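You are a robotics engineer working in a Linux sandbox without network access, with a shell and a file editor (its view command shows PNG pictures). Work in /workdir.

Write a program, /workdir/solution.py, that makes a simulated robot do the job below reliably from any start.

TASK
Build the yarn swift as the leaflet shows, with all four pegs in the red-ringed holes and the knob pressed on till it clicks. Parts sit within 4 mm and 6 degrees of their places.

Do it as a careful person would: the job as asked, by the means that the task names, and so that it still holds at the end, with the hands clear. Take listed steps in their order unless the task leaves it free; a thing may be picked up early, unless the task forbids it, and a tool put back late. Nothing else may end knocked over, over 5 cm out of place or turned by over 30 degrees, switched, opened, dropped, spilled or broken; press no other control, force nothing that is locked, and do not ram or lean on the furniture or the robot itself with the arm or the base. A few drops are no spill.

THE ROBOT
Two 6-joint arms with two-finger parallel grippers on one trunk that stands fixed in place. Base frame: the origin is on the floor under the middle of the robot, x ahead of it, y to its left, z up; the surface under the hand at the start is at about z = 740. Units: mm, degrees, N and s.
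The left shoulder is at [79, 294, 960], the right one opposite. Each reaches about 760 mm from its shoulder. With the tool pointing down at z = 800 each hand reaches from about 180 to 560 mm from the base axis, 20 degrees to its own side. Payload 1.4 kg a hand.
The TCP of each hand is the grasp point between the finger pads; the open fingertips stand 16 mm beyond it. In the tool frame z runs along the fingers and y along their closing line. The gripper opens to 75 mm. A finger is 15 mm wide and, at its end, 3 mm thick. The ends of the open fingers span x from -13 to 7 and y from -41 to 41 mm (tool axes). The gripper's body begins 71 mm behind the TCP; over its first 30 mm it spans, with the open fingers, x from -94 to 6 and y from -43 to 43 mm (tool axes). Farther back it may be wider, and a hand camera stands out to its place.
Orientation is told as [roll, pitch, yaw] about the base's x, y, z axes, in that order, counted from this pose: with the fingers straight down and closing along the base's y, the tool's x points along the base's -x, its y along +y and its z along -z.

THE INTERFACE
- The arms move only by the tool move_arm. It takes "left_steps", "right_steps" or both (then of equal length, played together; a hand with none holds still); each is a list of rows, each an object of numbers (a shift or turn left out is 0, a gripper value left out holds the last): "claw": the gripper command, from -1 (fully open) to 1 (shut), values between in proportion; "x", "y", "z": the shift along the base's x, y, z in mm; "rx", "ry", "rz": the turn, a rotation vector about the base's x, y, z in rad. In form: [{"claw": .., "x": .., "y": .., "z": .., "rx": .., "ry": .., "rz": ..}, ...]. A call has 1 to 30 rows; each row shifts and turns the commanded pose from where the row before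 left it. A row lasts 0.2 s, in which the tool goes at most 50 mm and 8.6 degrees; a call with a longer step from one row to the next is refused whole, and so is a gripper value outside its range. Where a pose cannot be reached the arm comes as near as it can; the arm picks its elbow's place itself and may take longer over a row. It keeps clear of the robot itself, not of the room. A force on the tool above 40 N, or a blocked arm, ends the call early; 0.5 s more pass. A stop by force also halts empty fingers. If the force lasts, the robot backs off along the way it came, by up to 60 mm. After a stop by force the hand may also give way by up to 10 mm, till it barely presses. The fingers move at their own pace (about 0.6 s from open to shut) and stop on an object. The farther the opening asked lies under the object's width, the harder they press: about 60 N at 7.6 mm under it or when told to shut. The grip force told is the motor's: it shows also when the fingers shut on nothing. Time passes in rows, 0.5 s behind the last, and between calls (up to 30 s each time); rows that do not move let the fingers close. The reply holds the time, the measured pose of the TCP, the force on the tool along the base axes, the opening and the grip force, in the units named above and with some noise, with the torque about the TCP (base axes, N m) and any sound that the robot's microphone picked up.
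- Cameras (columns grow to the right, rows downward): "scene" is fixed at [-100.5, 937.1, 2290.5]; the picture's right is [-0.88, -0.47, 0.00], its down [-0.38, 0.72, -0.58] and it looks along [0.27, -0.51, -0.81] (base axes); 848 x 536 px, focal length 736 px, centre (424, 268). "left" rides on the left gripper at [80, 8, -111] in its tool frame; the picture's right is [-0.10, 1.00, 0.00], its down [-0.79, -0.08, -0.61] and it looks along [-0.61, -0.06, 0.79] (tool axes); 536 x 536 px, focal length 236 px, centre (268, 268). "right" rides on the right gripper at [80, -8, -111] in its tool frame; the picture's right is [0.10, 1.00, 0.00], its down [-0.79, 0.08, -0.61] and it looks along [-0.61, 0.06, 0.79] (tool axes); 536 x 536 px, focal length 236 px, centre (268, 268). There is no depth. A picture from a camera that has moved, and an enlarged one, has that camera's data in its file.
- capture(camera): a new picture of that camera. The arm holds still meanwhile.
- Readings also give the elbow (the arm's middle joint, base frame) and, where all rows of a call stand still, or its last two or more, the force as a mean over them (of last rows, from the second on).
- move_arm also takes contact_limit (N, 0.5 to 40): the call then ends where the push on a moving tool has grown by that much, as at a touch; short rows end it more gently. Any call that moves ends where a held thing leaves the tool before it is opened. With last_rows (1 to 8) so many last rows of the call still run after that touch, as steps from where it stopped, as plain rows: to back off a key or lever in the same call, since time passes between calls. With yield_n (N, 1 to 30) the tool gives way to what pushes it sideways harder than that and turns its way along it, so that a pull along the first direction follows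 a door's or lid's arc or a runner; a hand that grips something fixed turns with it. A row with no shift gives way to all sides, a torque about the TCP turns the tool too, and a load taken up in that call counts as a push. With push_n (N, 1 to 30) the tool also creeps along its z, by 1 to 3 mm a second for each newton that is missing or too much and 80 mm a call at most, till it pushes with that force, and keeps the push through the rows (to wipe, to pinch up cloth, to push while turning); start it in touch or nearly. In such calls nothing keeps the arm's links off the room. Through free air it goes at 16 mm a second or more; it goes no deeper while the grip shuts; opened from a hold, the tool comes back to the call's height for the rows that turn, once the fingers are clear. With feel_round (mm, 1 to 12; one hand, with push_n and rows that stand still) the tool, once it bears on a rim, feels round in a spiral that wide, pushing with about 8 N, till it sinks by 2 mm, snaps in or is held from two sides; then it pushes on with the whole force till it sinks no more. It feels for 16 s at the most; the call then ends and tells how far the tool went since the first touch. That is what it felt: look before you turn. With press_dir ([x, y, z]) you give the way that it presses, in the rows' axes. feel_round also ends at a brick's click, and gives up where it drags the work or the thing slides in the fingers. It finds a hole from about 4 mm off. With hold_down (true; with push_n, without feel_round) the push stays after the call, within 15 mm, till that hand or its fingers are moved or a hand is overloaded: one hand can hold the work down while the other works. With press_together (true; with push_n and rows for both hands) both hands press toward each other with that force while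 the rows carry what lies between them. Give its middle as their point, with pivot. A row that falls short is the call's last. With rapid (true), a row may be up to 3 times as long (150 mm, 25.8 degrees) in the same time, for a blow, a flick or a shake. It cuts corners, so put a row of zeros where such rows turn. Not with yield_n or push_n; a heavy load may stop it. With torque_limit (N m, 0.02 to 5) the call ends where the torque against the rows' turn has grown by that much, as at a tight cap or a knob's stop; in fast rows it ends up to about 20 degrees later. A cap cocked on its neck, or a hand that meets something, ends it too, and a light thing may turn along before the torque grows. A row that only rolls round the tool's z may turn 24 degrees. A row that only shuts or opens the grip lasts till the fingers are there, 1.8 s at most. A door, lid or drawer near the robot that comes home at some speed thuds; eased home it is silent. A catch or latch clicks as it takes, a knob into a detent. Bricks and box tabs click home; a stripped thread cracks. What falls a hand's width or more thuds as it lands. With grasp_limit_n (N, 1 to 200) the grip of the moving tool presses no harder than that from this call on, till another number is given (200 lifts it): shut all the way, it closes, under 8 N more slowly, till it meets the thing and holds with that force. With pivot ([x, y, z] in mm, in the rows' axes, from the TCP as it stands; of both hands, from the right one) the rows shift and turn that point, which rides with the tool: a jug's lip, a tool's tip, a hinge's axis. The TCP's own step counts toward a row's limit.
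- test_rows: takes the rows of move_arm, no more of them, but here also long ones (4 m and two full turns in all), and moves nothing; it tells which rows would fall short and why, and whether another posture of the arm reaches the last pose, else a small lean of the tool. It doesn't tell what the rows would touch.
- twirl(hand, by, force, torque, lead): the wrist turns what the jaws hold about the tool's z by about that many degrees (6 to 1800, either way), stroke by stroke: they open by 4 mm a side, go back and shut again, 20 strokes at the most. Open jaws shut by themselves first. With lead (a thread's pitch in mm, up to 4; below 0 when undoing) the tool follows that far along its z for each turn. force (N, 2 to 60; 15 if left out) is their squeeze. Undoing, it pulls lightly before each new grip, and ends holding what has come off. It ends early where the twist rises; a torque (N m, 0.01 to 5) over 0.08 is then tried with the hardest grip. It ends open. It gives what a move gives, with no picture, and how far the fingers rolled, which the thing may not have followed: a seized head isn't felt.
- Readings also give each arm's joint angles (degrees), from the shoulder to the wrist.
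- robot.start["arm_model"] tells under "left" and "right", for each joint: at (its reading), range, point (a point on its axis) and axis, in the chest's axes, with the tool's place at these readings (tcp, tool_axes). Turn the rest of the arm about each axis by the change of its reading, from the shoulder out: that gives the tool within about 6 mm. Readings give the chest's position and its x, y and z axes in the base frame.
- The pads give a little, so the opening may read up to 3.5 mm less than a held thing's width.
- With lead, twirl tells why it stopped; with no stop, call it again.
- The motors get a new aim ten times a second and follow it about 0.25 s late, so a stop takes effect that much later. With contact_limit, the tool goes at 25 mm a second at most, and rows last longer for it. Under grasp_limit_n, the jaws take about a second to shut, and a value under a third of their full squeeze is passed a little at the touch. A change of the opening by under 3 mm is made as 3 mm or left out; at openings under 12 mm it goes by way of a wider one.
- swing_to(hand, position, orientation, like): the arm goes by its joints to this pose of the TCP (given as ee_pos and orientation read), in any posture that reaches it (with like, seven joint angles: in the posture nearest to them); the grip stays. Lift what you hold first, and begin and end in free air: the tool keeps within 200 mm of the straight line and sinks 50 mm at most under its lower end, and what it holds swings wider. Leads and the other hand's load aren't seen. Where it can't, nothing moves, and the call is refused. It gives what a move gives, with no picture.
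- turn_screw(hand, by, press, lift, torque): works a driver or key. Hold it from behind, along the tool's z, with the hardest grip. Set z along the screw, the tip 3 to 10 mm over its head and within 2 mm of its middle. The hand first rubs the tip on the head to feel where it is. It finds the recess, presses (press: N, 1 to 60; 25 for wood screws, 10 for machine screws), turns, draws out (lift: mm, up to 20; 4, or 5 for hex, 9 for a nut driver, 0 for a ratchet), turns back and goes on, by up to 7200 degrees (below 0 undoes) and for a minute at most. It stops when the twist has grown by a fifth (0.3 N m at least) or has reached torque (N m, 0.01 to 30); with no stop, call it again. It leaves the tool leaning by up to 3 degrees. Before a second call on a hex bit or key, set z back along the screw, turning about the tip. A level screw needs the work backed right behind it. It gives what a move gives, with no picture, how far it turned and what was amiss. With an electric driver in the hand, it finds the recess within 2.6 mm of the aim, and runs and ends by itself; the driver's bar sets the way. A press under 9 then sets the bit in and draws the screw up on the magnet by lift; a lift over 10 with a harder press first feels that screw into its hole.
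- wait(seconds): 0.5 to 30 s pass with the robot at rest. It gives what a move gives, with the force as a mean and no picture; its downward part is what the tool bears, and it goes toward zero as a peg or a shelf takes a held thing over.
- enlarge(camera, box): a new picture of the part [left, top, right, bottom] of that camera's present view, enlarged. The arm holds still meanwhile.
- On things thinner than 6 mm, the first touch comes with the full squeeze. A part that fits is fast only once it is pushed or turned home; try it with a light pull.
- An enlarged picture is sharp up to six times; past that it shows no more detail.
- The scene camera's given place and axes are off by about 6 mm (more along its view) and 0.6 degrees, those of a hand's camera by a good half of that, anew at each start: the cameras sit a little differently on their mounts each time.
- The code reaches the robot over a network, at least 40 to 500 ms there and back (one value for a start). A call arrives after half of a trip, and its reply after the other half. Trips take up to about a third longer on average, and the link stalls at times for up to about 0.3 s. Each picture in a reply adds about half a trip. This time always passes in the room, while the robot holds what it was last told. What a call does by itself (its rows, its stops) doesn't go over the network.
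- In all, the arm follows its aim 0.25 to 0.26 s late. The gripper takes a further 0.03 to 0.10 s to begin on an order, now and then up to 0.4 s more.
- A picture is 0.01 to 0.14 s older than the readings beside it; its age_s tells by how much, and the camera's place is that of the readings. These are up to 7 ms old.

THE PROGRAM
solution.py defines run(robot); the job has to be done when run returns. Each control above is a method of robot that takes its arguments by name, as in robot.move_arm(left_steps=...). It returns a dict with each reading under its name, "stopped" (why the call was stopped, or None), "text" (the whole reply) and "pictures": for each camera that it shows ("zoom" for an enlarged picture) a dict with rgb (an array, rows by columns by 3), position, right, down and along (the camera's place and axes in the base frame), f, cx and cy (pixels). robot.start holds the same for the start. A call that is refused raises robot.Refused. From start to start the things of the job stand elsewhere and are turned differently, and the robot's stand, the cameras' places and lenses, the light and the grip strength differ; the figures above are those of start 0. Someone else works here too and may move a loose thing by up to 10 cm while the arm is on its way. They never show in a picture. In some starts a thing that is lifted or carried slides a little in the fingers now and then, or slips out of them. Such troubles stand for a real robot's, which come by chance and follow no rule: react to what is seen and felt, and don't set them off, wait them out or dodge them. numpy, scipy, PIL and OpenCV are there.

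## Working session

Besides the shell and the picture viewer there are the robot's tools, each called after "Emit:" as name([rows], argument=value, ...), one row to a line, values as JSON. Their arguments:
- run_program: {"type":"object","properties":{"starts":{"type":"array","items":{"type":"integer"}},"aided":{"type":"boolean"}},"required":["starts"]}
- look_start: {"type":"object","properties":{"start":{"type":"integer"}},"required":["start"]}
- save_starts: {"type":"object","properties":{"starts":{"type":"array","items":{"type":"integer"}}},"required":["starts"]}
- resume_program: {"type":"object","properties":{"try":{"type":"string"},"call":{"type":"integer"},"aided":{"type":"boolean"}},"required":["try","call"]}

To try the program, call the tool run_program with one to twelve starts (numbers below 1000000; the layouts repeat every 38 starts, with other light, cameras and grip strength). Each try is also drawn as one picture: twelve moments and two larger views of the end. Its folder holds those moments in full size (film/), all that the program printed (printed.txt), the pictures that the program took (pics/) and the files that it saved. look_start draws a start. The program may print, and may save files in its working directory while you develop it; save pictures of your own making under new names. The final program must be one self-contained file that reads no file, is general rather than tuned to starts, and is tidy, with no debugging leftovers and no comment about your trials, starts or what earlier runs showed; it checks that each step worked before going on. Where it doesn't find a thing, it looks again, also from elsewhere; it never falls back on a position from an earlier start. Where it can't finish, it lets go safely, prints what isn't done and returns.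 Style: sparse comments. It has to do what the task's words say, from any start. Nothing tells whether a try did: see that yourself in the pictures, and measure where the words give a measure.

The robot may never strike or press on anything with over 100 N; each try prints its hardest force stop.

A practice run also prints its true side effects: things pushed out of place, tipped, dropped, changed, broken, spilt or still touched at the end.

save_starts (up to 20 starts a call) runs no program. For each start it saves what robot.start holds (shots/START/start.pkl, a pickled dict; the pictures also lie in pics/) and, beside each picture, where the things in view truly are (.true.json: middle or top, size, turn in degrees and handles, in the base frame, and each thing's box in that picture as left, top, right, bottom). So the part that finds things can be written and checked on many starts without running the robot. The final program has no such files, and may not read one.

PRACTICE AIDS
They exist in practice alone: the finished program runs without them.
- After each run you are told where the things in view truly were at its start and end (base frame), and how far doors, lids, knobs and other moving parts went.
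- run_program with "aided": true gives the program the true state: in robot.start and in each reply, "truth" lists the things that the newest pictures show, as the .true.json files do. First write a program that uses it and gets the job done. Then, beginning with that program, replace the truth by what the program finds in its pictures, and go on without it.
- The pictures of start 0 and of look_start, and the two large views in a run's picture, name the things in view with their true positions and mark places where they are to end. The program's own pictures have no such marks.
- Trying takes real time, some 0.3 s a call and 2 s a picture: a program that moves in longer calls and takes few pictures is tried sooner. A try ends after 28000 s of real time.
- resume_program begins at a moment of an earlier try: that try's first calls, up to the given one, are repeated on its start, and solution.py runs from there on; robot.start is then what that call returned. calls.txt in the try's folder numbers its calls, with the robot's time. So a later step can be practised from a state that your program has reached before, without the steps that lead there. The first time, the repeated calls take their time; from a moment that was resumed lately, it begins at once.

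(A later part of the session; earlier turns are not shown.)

View /workdir/pics/a.png

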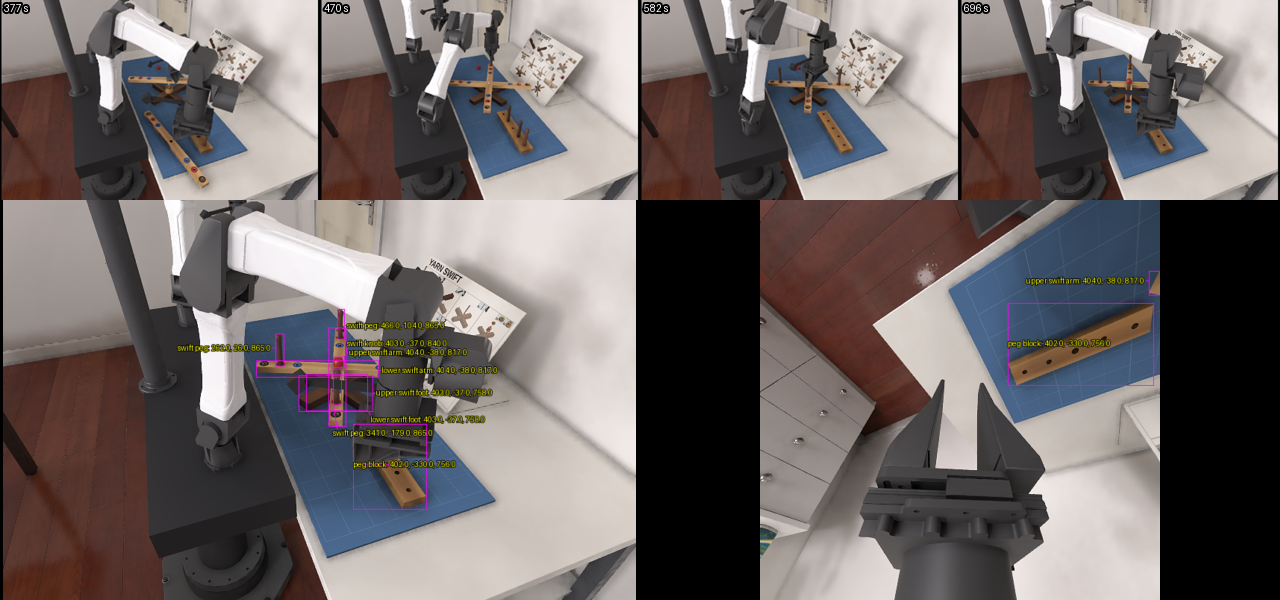

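Emit:
run_program(starts=[164,165,166,167,168,169,170,171,172,173,174,175])

```text
start 164: the program ran to its end; ended at 729 s after 395 calls; force stops 0; side effects: none; picture: runs/043_start164/film.png
truly, at the start (base frame, mm): lower swift foot middle [477.0, 8.0, 758.0], turned 8.0 degrees; upper swift foot middle [376.0, 340.0, 758.0], turned -90.0 degrees; swift spindle middle [451.0, -280.0, 795.0], turned -90.0 degrees; swift riser middle [503.0, 308.0, 761.0], turned -40.0 degrees; bearing ring middle [536.0, 150.0, 750.0], turned 77.0 degrees; lower swift arm middle [255.0, 334.0, 755.0], turned 87.0 degrees; upper swift arm middle [325.0, -272.0, 755.0], turned -103.0 degrees; swift peg middle [451.0, -180.0, 805.0], turned -90.0 degrees; swift peg middle [451.0, -230.0, 805.0], turned -90.0 degrees; swift peg middle [451.0, -330.0, 805.0], turned -90.0 degrees; swift peg middle [451.0, -380.0, 805.0], turned -90.0 degrees; swift knob middle [485.0, 486.0, 757.0], turned -110.0 degrees; peg block middle [451.0, -280.0, 756.0], turned -90.0 degrees; blue project board middle [431.0, 30.0, 743.0], turned -90.0 degrees; swift leaflet middle [752.0, -57.0, 873.0], turned -87.0 degrees
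truly, at the end (base frame, mm): lower swift foot middle [400.0, 4.0, 758.0], turned -70.0 degrees; upper swift foot middle [401.0, 4.0, 758.0], turned -160.0 degrees; swift riser middle [400.0, 5.0, 785.0], turned -124.0 degrees; lower swift arm middle [400.0, 5.0, 817.0], turned -25.0 degrees; upper swift arm middle [399.0, 5.0, 817.0], turned -115.0 degrees; swift peg middle [465.0, 145.0, 865.0], turned -84.0 degrees; swift peg middle [540.0, -60.0, 865.0], turned -40.0 degrees; swift peg middle [259.0, 72.0, 865.0], turned -10.0 degrees; swift peg middle [333.0, -135.0, 865.0], turned -41.0 degrees; swift knob middle [400.0, 5.0, 840.0], turned -120.0 degrees; peg block middle [451.0, -281.0, 756.0], turned -91.0 degrees
The swift is built.
calls 396 time 728.7 cpu 98

start 165: the program ran to its end; ended at 709 s after 409 calls; force stops 0; side effects: none; picture: runs/043_start165/film.png
truly, at the start (base frame, mm): lower swift foot middle [572.0, -182.0, 758.0], turned -95.0 degrees; upper swift foot middle [470.0, 511.0, 757.0], turned 120.0 degrees; swift spindle middle [452.0, -272.0, 795.0], turned -90.0 degrees; swift riser middle [564.0, 307.0, 761.0], turned -75.0 degrees; bearing ring middle [365.0, 67.0, 750.0], turned 85.0 degrees; lower swift arm middle [300.0, 276.0, 755.0], turned -90.0 degrees; upper swift arm middle [302.0, -200.0, 755.0], turned -90.0 degrees; swift peg middle [452.0, -172.0, 805.0], turned -90.0 degrees; swift peg middle [452.0, -222.0, 805.0], turned -90.0 degrees; swift peg middle [452.0, -322.0, 805.0], turned -90.0 degrees; swift peg middle [452.0, -372.0, 805.0], turned -90.0 degrees; swift knob middle [582.0, 384.0, 757.0], turned -106.0 degrees; peg block middle [452.0, -272.0, 756.0], turned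 -90.0 degrees; blue project board middle [431.0, 38.0, 743.0], turned -90.0 degrees
truly, at the end (base frame, mm): lower swift foot middle [444.0, 23.0, 758.0], turned -105.0 degrees; upper swift foot middle [444.0, 23.0, 758.0], turned 165.0 degrees; swift riser middle [444.0, 23.0, 785.0], turned 165.0 degrees; lower swift arm middle [445.0, 23.0, 817.0], turned -60.0 degrees; upper swift arm middle [446.0, 24.0, 817.0], turned -151.0 degrees; swift peg middle [581.0, 99.0, 864.0], turned -106.0 degrees; swift peg middle [368.0, 158.0, 865.0], turned -45.0 degrees; swift peg middle [522.0, -111.0, 865.0], turned -16.0 degrees; swift peg middle [310.0, -52.0, 865.0], turned -31.0 degrees; swift knob middle [445.0, 24.0, 840.0], turned 134.0 degrees; peg block middle [452.0, -271.0, 756.0], turned -90.0 degrees
The swift is built.
calls 410 time 709.0 cpu 109

start 166: the program ran to its end; ended at 848 s after 505 calls; force stops 0; side effects: none; picture: runs/043_start166/film.png
truly, at the start (base frame, mm): lower swift foot middle [580.0, 49.0, 758.0], turned 77.0 degrees; upper swift foot middle [426.0, 340.0, 758.0], turned -90.0 degrees; swift spindle middle [501.0, -280.0, 795.0], turned -90.0 degrees; swift riser middle [507.0, 283.0, 761.0], turned -64.0 degrees; bearing ring middle [633.0, 272.0, 750.0], turned 77.0 degrees; lower swift arm middle [351.0, 268.0, 755.0], turned -90.0 degrees; upper swift arm middle [338.0, -259.0, 755.0], turned 85.0 degrees; swift peg middle [501.0, -180.0, 805.0], turned -90.0 degrees; swift peg middle [501.0, -230.0, 805.0], turned -90.0 degrees; swift peg middle [501.0, -330.0, 805.0], turned -90.0 degrees; swift peg middle [501.0, -380.0, 805.0], turned -90.0 degrees; swift knob middle [475.0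, -6.0, 757.0], turned 103.0 degrees; blue project board middle [481.0, 30.0, 743.0], turned -90.0 degrees; peg block middle [501.0, -280.0, 756.0], turned -90.0 degrees
truly, at the end (base frame, mm): lower swift foot middle [400.0, -39.0, 758.0], turned -30.0 degrees; upper swift foot middle [400.0, -39.0, 758.0], turned 60.0 degrees; swift riser middle [400.0, -38.0, 785.0], turned -102.0 degrees; lower swift arm middle [399.0, -37.0, 817.0], turned 16.0 degrees; upper swift arm middle [400.0, -37.0, 817.0], turned 107.0 degrees; swift peg middle [548.0, 6.0, 865.0], turned -14.0 degrees; swift peg middle [355.0, 111.0, 864.0], turned -58.0 degrees; swift peg middle [444.0, -186.0, 865.0], turned -59.0 degrees; swift peg middle [251.0, -80.0, 865.0], turned -74.0 degrees; swift knob middle [399.0, -37.0, 840.0], turned 133.0 degrees; peg block middle [502.0, -280.0, 756.0], turned -89.0 degrees
The swift is built.
calls 506 time 847.7 cpu 115

start 167: the program ran to its end; ended at 887 s after 427 calls; force stops 0; side effects: none; picture: runs/043_start167/film.png
truly, at the start (base frame, mm): lower swift foot middle [470.0, -4.0, 758.0], turned -76.0 degrees; upper swift foot middle [326.0, 240.0, 758.0], turned -90.0 degrees; swift spindle middle [401.0, -380.0, 795.0], turned -90.0 degrees; swift riser middle [517.0, 318.0, 761.0], turned 116.0 degrees; bearing ring middle [389.0, 247.0, 750.0], turned -144.0 degrees; lower swift arm middle [251.0, 168.0, 755.0], turned -90.0 degrees; upper swift arm middle [250.0, -424.0, 755.0], turned -78.0 degrees; swift peg middle [401.0, -280.0, 805.0], turned -90.0 degrees; swift peg middle [401.0, -330.0, 805.0], turned -90.0 degrees; swift peg middle [401.0, -430.0, 805.0], turned -90.0 degrees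; swift peg middle [401.0, -480.0, 805.0], turned -90.0 degrees; swift knob middle [307.0, 37.0, 757.0], turned -169.0 degrees; blue project board middle [381.0, -70.0, 743.0], turned -90.0 degrees; peg block middle [401.0, -380.0, 756.0], turned -90.0 degrees; swift leaflet middle [682.0, 31.0, 873.0], turned -91.0 degrees
truly, at the end (base frame, mm): lower swift foot middle [385.0, -101.0, 758.0], turned 105.0 degrees; upper swift foot middle [385.0, -101.0, 758.0], turned -165.0 degrees; swift riser middle [385.0, -100.0, 785.0], turned 145.0 degrees; lower swift arm middle [384.0, -101.0, 817.0], turned 149.0 degrees; upper swift arm middle [384.0, -101.0, 817.0], turned 58.0 degrees; swift peg middle [465.0, 31.0, 865.0], turned -32.0 degrees; swift peg middle [516.0, -180.0, 865.0], turned -31.0 degrees; swift peg middle [251.0, -21.0, 865.0], turned -46.0 degrees; swift peg middle [302.0, -233.0, 864.0], turned -62.0 degrees; swift knob middle [384.0, -100.0, 840.0], turned 100.0 degrees; peg block middle [402.0, -380.0, 756.0], turned -90.0 degrees
The swift is built.
calls 428 time 886.5 cpu 100

start 168: the program ran to its end; ended at 961 s after 481 calls; force stops 0; side effects: none; picture: runs/043_start168/film.png
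truly, at the start (base frame, mm): lower swift foot middle [518.0, 175.0, 758.0], turned -173.0 degrees; upper swift foot middle [624.0, 400.0, 758.0], turned -92.0 degrees; swift spindle middle [500.0, -214.0, 795.0], turned -90.0 degrees; swift riser middle [473.0, 269.0, 761.0], turned 166.0 degrees; bearing ring middle [409.0, 247.0, 750.0], turned 92.0 degrees; lower swift arm middle [352.0, 334.0, 755.0], turned -90.0 degrees; upper swift arm middle [371.0, -125.0, 755.0], turned 90.0 degrees; swift peg middle [500.0, -114.0, 805.0], turned -90.0 degrees; swift peg middle [500.0, -164.0, 805.0], turned -90.0 degrees; swift peg middle [499.0, -264.0, 805.0], turned -90.0 degrees; swift peg middle [499.0, -314.0, 805.0], turned -90.0 degrees; swift knob middle [464.0, 88.0, 757.0], turned 156.0 degrees; blue project board middle [481.0, 96.0, 743.0], turned -90.0 degrees; peg block middle [500.0, -214.0, 756.0], turned -90.0 degrees
truly, at the end (base frame, mm): lower swift foot middle [414.0, 21.0, 758.0], turned 145.0 degrees; upper swift foot middle [414.0, 21.0, 758.0], turned 55.0 degrees; swift riser middle [414.0, 21.0, 785.0], turned 131.0 degrees; lower swift arm middle [415.0, 20.0, 817.0], turned -170.0 degrees; upper swift arm middle [415.0, 20.0, 817.0], turned 100.0 degrees; swift peg middle [567.0, 48.0, 865.0], turned -95.0 degrees; swift peg middle [388.0, 172.0, 865.0], turned -95.0 degrees; swift peg middle [442.0, -133.0, 864.0], turned -50.0 degrees; swift peg middle [262.0, -7.0, 865.0], turned -80.0 degrees; swift knob middle [414.0, 20.0, 840.0], turned 141.0 degrees; peg block middle [500.0, -214.0, 756.0], turned -90.0 degrees
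Trouble: the ring is not where it was
The swift is built.
calls 482 time 960.9 cpu 146

start 169: the program ran to its end; ended at 1110 s after 577 calls; force stops 0; side effects: none; picture: runs/043_start169/film.png
truly, at the start (base frame, mm): lower swift foot middle [499.0, -97.0, 758.0], turned -113.0 degrees; upper swift foot middle [427.0, 213.0, 758.0], turned -90.0 degrees; swift spindle middle [506.0, -407.0, 795.0], turned -90.0 degrees; swift riser middle [543.0, 191.0, 761.0], turned -12.0 degrees; bearing ring middle [624.0, 62.0, 750.0], turned -31.0 degrees; lower swift arm middle [333.0, 127.0, 755.0], turned -88.0 degrees; upper swift arm middle [356.0, -336.0, 755.0], turned -90.0 degrees; swift peg middle [506.0, -307.0, 805.0], turned -90.0 degrees; swift peg middle [506.0, -357.0, 805.0], turned -90.0 degrees; swift peg middle [507.0, -457.0, 805.0], turned -90.0 degrees; swift peg middle [507.0, -507.0, 805.0], turned -90.0 degrees; swift knob middle [600.0, 187.0, 757.0], turned -169.0 degrees; blue project board middle [484.0, -97.0, 743.0], turned -90.0 degrees; peg block middle [506.0, -407.0, 756.0], turned -90.0 degrees
truly, at the end (base frame, mm): lower swift foot middle [417.0, -4.0, 758.0], turned 125.0 degrees; upper swift foot middle [417.0, -4.0, 758.0], turned -145.0 degrees; swift riser middle [418.0, -3.0, 785.0], turned -8.0 degrees; lower swift arm middle [418.0, -2.0, 817.0], turned 170.0 degrees; upper swift arm middle [418.0, -2.0, 817.0], turned 80.0 degrees; swift peg middle [446.0, 150.0, 865.0], turned -25.0 degrees; swift peg middle [571.0, -29.0, 865.0], turned -40.0 degrees; swift peg middle [266.0, 24.0, 865.0], turned -55.0 degrees; swift peg middle [391.0, -155.0, 865.0], turned -64.0 degrees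; swift knob middle [418.0, -3.0, 840.0], turned -149.0 degrees; peg block middle [507.0, -407.0, 756.0], turned -90.0 degrees
The swift is built.
calls 578 time 1109.6 cpu 119

start 170: the program ran to its end; ended at 730 s after 451 calls; force stops 0; side effects: none; picture: runs/043_start170/film.png
truly, at the start (base frame, mm): lower swift foot middle [519.0, 123.0, 758.0], turned 29.0 degrees; upper swift foot middle [439.0, 391.0, 758.0], turned 85.0 degrees; swift spindle middle [501.0, -280.0, 795.0], turned -90.0 degrees; swift riser middle [559.0, 424.0, 761.0], turned 134.0 degrees; bearing ring middle [622.0, 290.0, 750.0], turned 84.0 degrees; lower swift arm middle [351.0, 268.0, 755.0], turned -90.0 degrees; upper swift arm middle [340.0, -243.0, 755.0], turned 81.0 degrees; swift peg middle [501.0, -180.0, 805.0], turned -90.0 degrees; swift peg middle [501.0, -230.0, 805.0], turned -90.0 degrees; swift peg middle [501.0, -330.0, 805.0], turned -90.0 degrees; swift peg middle [501.0, -380.0, 805.0], turned -90.0 degrees; swift knob middle [526.0, 350.0, 757.0], turned -173.0 degrees; blue project board middle [481.0, 30.0, 743.0], turned -90.0 degrees; peg block middle [501.0, -280.0, 756.0], turned -90.0 degrees
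truly, at the end (base frame, mm): lower swift foot middle [400.0, -39.0, 758.0], turned -30.0 degrees; upper swift foot middle [400.0, -39.0, 758.0], turned -120.0 degrees; swift riser middle [399.0, -39.0, 785.0], turned 71.0 degrees; lower swift arm middle [398.0, -39.0, 817.0], turned 14.0 degrees; upper swift arm middle [398.0, -39.0, 817.0], turned 103.0 degrees; swift peg middle [549.0, -2.0, 865.0], turned -31.0 degrees; swift peg middle [363.0, 112.0, 865.0], turned -47.0 degrees; swift peg middle [434.0, -190.0, 865.0], turned -61.0 degrees; swift peg middle [248.0, -76.0, 865.0], turned -61.0 degrees; swift knob middle [398.0, -39.0, 840.0], turned 98.0 degrees; peg block middle [500.0, -280.0, 756.0], turned -90.0 degrees
The swift is built.
calls 452 time 730.1 cpu 108

start 171: the program ran to its end; ended at 737 s after 462 calls; force stops 0; side effects: none; picture: runs/043_start171/film.png
truly, at the start (base frame, mm): lower swift foot middle [521.0, 76.0, 758.0], turned 127.0 degrees; upper swift foot middle [511.0, 555.0, 757.0], turned 124.0 degrees; swift spindle middle [451.0, -230.0, 795.0], turned -90.0 degrees; swift riser middle [362.0, 207.0, 761.0], turned 114.0 degrees; bearing ring middle [583.0, 397.0, 750.0], turned -10.0 degrees; lower swift arm middle [260.0, 336.0, 755.0], turned -86.0 degrees; upper swift arm middle [386.0, -177.0, 755.0], turned -91.0 degrees; swift peg middle [451.0, -130.0, 805.0], turned -90.0 degrees; swift peg middle [451.0, -180.0, 805.0], turned -90.0 degrees; swift peg middle [451.0, -280.0, 805.0], turned -90.0 degrees; swift peg middle [451.0, -330.0, 805.0], turned -90.0 degrees; swift knob middle [569.0, 255.0, 757.0], turned 176.0 degrees; peg block middle [451.0, -230.0, 756.0],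 turned -90.0 degrees; blue project board middle [431.0, 80.0, 743.0], turned -90.0 degrees
truly, at the end (base frame, mm): lower swift foot middle [399.0, 4.0, 758.0], turned 135.0 degrees; upper swift foot middle [399.0, 4.0, 758.0], turned 45.0 degrees; swift riser middle [399.0, 5.0, 785.0], turned 85.0 degrees; lower swift arm middle [398.0, 4.0, 817.0], turned 1.0 degrees; upper swift arm middle [398.0, 4.0, 817.0], turned -89.0 degrees; swift peg middle [395.0, 159.0, 865.0], turned -119.0 degrees; swift peg middle [401.0, -151.0, 864.0], turned -89.0 degrees; swift peg middle [244.0, 1.0, 865.0], turned -44.0 degrees; swift knob middle [398.0, 4.0, 840.0], turned -154.0 degrees; peg block middle [450.0, -230.0, 756.0], turned -90.0 degrees
The swift is built.
calls 463 time 737.4 cpu 106

start 172: the program ran to its end; ended at 846 s after 434 calls; force stops 0; side effects: none; picture: runs/043_start172/film.png
truly, at the start (base frame, mm): lower swift foot middle [405.0, 24.0, 758.0], turned 104.0 degrees; upper swift foot middle [400.0, 378.0, 758.0], turned -94.0 degrees; swift spindle middle [457.0, -242.0, 795.0], turned -90.0 degrees; swift riser middle [522.0, 462.0, 761.0], turned -176.0 degrees; bearing ring middle [490.0, 407.0, 750.0], turned 83.0 degrees; lower swift arm middle [317.0, 395.0, 755.0], turned -92.0 degrees; upper swift arm middle [307.0, -170.0, 755.0], turned -90.0 degrees; swift peg middle [457.0, -142.0, 805.0], turned -90.0 degrees; swift peg middle [457.0, -192.0, 805.0], turned -90.0 degrees; swift peg middle [456.0, -292.0, 805.0], turned -90.0 degrees; swift peg middle [456.0, -342.0, 805.0], turned -90.0 degrees; swift knob middle [577.0, 134.0, 757.0], turned -44.0 degrees; blue project board middle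 [437.0, 68.0, 743.0], turned -90.0 degrees; peg block middle [457.0, -242.0, 756.0], turned -90.0 degrees
truly, at the end (base frame, mm): lower swift foot middle [428.0, 63.0, 758.0], turned 69.0 degrees; upper swift foot middle [428.0, 63.0, 758.0], turned 159.0 degrees; swift riser middle [428.0, 64.0, 785.0], turned -150.0 degrees; lower swift arm middle [427.0, 64.0, 817.0], turned 115.0 degrees; upper swift arm middle [426.0, 64.0, 817.0], turned 25.0 degrees; swift peg middle [566.0, 129.0, 865.0], turned -110.0 degrees; swift peg middle [362.0, 204.0, 865.0], turned -50.0 degrees; swift peg middle [491.0, -77.0, 865.0], turned -35.0 degrees; swift peg middle [286.0, -2.0, 864.0], turned -35.0 degrees; swift knob middle [427.0, 64.0, 840.0], turned -36.0 degrees; peg block middle [456.0, -241.0, 756.0], turned -90.0 degrees
The swift is built.
calls 435 time 845.3 cpu 93

start 173: the program ran to its end; ended at 778 s after 412 calls; force stops 0; side effects: none; picture: runs/043_start173/film.png
truly, at the start (base frame, mm): lower swift foot middle [465.0, 86.0, 758.0], turned -95.0 degrees; upper swift foot middle [426.0, 340.0, 758.0], turned -90.0 degrees; swift spindle middle [501.0, -280.0, 795.0], turned -90.0 degrees; swift riser middle [568.0, 434.0, 761.0], turned -78.0 degrees; bearing ring middle [492.0, 434.0, 750.0], turned -23.0 degrees; lower swift arm middle [351.0, 268.0, 755.0], turned -90.0 degrees; upper swift arm middle [351.0, -208.0, 755.0], turned -90.0 degrees; swift peg middle [501.0, -180.0, 805.0], turned -90.0 degrees; swift peg middle [501.0, -230.0, 805.0], turned -90.0 degrees; swift peg middle [501.0, -330.0, 805.0], turned -90.0 degrees; swift peg middle [501.0, -380.0, 805.0], turned -90.0 degrees; swift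 knob middle [481.0, 245.0, 757.0], turned 18.0 degrees; blue project board middle [481.0, 30.0, 743.0], turned -90.0 degrees; peg block middle [501.0, -280.0, 756.0], turned -90.0 degrees
truly, at the end (base frame, mm): lower swift foot middle [401.0, -38.0, 758.0], turned -30.0 degrees; upper swift foot middle [400.0, -39.0, 758.0], turned -120.0 degrees; swift riser middle [401.0, -39.0, 785.0], turned -78.0 degrees; lower swift arm middle [401.0, -39.0, 817.0], turned 15.0 degrees; upper swift arm middle [401.0, -39.0, 817.0], turned -75.0 degrees; swift peg middle [551.0, 1.0, 865.0], turned -15.0 degrees; swift peg middle [362.0, 111.0, 865.0], turned -15.0 degrees; swift peg middle [440.0, -189.0, 865.0], turned -136.0 degrees; swift peg middle [252.0, -79.0, 865.0], turned -61.0 degrees; swift knob middle [401.0, -39.0, 840.0], turned -41.0 degrees; peg block middle [501.0, -280.0, 756.0], turned -91.0 degrees
The swift is built.
calls 413 time 777.6 cpu 102

start 174: the program ran to its end; ended at 755 s after 414 calls; force stops 0; side effects: none; picture: runs/043_start174/film.png
truly, at the start (base frame, mm): lower swift foot middle [528.0, -120.0, 758.0], turned -175.0 degrees; upper swift foot middle [603.0, 178.0, 758.0], turned -84.0 degrees; swift spindle middle [504.0, -325.0, 795.0], turned -90.0 degrees; swift riser middle [596.0, 369.0, 761.0], turned -4.0 degrees; bearing ring middle [469.0, 33.0, 750.0], turned -162.0 degrees; lower swift arm middle [355.0, 224.0, 755.0], turned -90.0 degrees; upper swift arm middle [354.0, -252.0, 755.0], turned -90.0 degrees; swift peg middle [504.0, -225.0, 805.0], turned -90.0 degrees; swift peg middle [504.0, -275.0, 805.0], turned -90.0 degrees; swift peg middle [504.0, -375.0, 805.0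], turned -90.0 degrees; swift peg middle [504.0, -425.0, 805.0], turned -90.0 degrees; swift knob middle [517.0, 449.0, 757.0], turned 90.0 degrees; blue project board middle [484.0, -15.0, 743.0], turned -90.0 degrees; peg block middle [504.0, -325.0, 756.0], turned -90.0 degrees
truly, at the end (base frame, mm): lower swift foot middle [430.0, -112.0, 758.0], turned -127.0 degrees; upper swift foot middle [429.0, -112.0, 758.0], turned -37.0 degrees; swift riser middle [429.0, -112.0, 785.0], turned -27.0 degrees; lower swift arm middle [428.0, -113.0, 817.0], turned -83.0 degrees; upper swift arm middle [428.0, -113.0, 817.0], turned -173.0 degrees; swift peg middle [582.0, -94.0, 865.0], turned -8.0 degrees; swift peg middle [409.0, 41.0, 865.0], turned -53.0 degrees; swift peg middle [447.0, -266.0, 865.0], turned -128.0 degrees; swift peg middle [274.0, -132.0, 864.0], turned -113.0 degrees; swift knob middle [429.0, -112.0, 840.0], turned 53.0 degrees; peg block middle [503.0, -326.0, 756.0], turned -90.0 degrees
The swift is built.
calls 415 time 754.9 cpu 121

start 175: the program ran to its end; ended at 723 s after 418 calls; force stops 0; side effects: none; picture: runs/043_start175/film.png
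truly, at the start (base frame, mm): lower swift foot middle [424.0, -111.0, 758.0], turned 18.0 degrees; upper swift foot middle [317.0, 409.0, 758.0], turned -94.0 degrees; swift spindle middle [401.0, -330.0, 795.0], turned -90.0 degrees; swift riser middle [387.0, 275.0, 761.0], turned -171.0 degrees; bearing ring middle [478.0, 266.0, 750.0], turned 151.0 degrees; lower swift arm middle [205.0, 301.0, 755.0], turned -93.0 degrees; upper swift arm middle [231.0, -167.0, 755.0], turned 90.0 degrees; swift peg middle [401.0, -230.0, 805.0], turned -90.0 degrees; swift peg middle [401.0, -280.0, 805.0], turned -90.0 degrees; swift peg middle [401.0, -380.0, 805.0], turned -90.0 degrees; swift peg middle [401.0, -430.0, 805.0], turned -90.0 degrees; swift knob middle [274.0, 185.0, 757.0], turned 150.0 degrees; peg block middle [401.0, -330.0, 756.0], turned -90.0 degrees; blue project board middle [381.0, -20.0, 743.0], turned -90.0 degrees
truly, at the end (base frame, mm): lower swift foot middle [384.0, -21.0, 758.0], turned 99.0 degrees; upper swift foot middle [384.0, -21.0, 758.0], turned -171.0 degrees; swift riser middle [383.0, -20.0, 785.0], turned 138.0 degrees; lower swift arm middle [383.0, -19.0, 817.0], turned 145.0 degrees; upper swift arm middle [383.0, -19.0, 817.0], turned 55.0 degrees; swift peg middle [473.0, 107.0, 865.0], turned -20.0 degrees; swift peg middle [511.0, -107.0, 865.0], turned -6.0 degrees; swift peg middle [256.0, 69.0, 865.0], turned -21.0 degrees; swift peg middle [294.0, -146.0, 865.0], turned -51.0 degrees; swift knob middle [383.0, -20.0, 840.0], turned 159.0 degrees; peg block middle [401.0, -330.0, 756.0], turned -91.0 degrees
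The swift is built.
calls 419 time 723.1 cpu 108
```

```bash
cd /workdir; cat tr.py | head -30; python tr.py 043 | cut -c1-220; python tr.py 042 | cut -c1-220; grep -E "built peg" runs/043_start171/dbg.txt | tail -4 | cut -c1-100
```

```text
#!/usr/bin/env python
"""per run: trials per part, troubles"""
import sys,glob,re,collections
for d in sorted(sum([glob.glob(f'/workdir/runs/{a}*') for a in sys.argv[1:]],[]),key=lambda d:(d[:17],int(d.split('start')[1].split('_')[0]))):
    try: L=open(d+'/dbg.txt').read().splitlines()
    except: continue
    c=collections.OrderedDict();ex=[]
    for l in L:
        m=re.match(r'(\d+) TRIAL (.*) $',l)
        if m: cur=m[2];c.setdefault(cur,[0,0]);c[cur][0]+=1
        if re.match(r'\d+ rub ',l): c[cur][1]+=1
        if 'TROUBLE' in l or 'SWING' in l or ('!!' in l and 'snap' not in l): ex.append(l[:110])
        if ' press ' in l and 'True' in l: ex.append('F'+l.split('f=')[1].split()[0])
        if 'SITE' in l and 'yaw' in l and not c: site=l.split('yaw=')[1].split('.')[0]
    print(d.split('/')[-1],'yaw',site if c else '',' '.join('%s%d%s'%(''.join(w[0] for w in n.split()) if ' ' in n else n[:3],a,'+%dr'%b if b else '') if not n.startswith('peg') else 'p%d'%a for n,(a,b) in c.items()),'|',' | '.join(ex[:6]))
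043_start164 yaw 110 uf1 spi1 ris1 rin1 la1+1r ua1+1r p1 p1 p1 p1 kno1 | F18
043_start165 yaw 75 uf1 spi1 ris1 rin1 la1 ua1+1r p1 p1 p1 p1 kno1 | F14
043_start166 yaw 150 uf1 spi1 ris1 rin1 la1 ua1+5r p1 p1 p1 p1 kno1 | F14 | 469 SWING turn=-3.28 hand=right name=lower arm x=-85.00
043_start167 yaw 105 uf2 spi1 ris1 rin1 la1+4r ua1+5r p1 p1 p1 p1 kno2 | F14
043_start168 yaw 145 uf2 spi1 ris1 rin1 la1 ua1+1r p1 p1 p1 p1 kno1 | 211 TROUBLE e=the ring is not where it was | F14
043_start169 yaw 125 uf1 spi1 ris1 rin2+6r la1 ua5+2r p1 p1 p1 p1 kno1 | F14
043_start170 yaw 150 uf1 spi1 ris1 rin1 la1+3r ua1+2r p1 p1 p1 p1 kno1 | F18
043_start171 yaw 135 uf1 spi1 ris1 rin1 la1 ua3+1r p1 p1 p1 p1 kno1 | F14
043_start172 yaw 70 uf1 spi1 ris1 rin1 la1+1r ua1 p1 p1 p1 p1 kno1 | F14
043_start173 yaw 150 uf1 spi1 ris1 rin1 la1 ua1+1r p1 p1 p1 p1 kno1 | F14
043_start174 yaw 50 uf1 spi1 ris1 rin1 la1+3r ua1+1r p1 p1 p1 p1 kno1 | F18
043_start175 yaw 100 uf1 spi1 ris1 rin1 la1 ua1+5r p1 p1 p1 p1 kno1 | F14
042_start152 yaw 150 uf1 spi1 ris1 rin1 la1 ua1 p1 p1 p1 p1 kno1 | F18
042_start153 yaw 95 uf1 spi1 ris1 rin1 la1 ua1 p1 p1 p1 p1 kno1 | 79 TROUBLE e=the spindle is not where it was | F14
042_start154 yaw 115 uf1 spi1 ris1 rin1 la1 ua1+3r p1 p1 p1 p1 kno1 | F14
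042_start155 yaw 55 uf1 spi1 ris1 rin1 la1+3r ua2 p1 p1 p1 p1 kno1 | 429 TROUBLE e=the knob is not where it was | F14
042_start156 yaw 90 uf2 spi1 ris1 rin1 la1 ua1 p1 p1 p1 p1 kno1 | F14
042_start157 yaw 125 uf1 spi1 ris1 rin1 la1 ua2 p1 p1 p1 p1 kno1 | F18
042_start158 yaw 105 uf1 spi1 ris1 rin1 la1+1r ua1+1r p1 p1 p1 p1 kno1 | 139 TROUBLE e=the riser is not where it was | F14
042_start159 yaw 155 uf1 spi1 ris1 rin1 la1+6r ua1+2r p1 p1 p1 p1 kno1 | F14
042_start160 yaw 95 uf2 spi1 ris1 rin1 la1 ua3 p1 p1 p1 p1 kno1 | F14
042_start161 yaw 160 uf2 spi1 ris1 rin1 la1 ua1+4r p1 p1 p1 p1 kno1 | F14
042_start162 yaw 110 uf2 spi1 ris1 rin1 la1+3r ua1+6r p1 p1 p1 p1 kno1 | F14
042_start163 yaw 110 uf1 spi1 ris1 rin1 la1 ua1 p1 p1 p1 p1 kno1 | F18
462 built peg 1 v461 sup 0.75/92 miss=[-0.14 -0.15 -1.07 0.07 0.05 0.00]
462 built peg 2 v461 sup 0.77/267 miss=[0.21 0.46 0.13 0.31 0.07 0.00]
462 built peg 3 v461 sup 0.77/261 miss=[0.05 0.58 -0.15 0.38 0.02 0.00]
462 built peg 4 v461 sup 0.79/129 miss=[-0.02 0.13 -0.13 -0.04 -0.07 -0.00]
```

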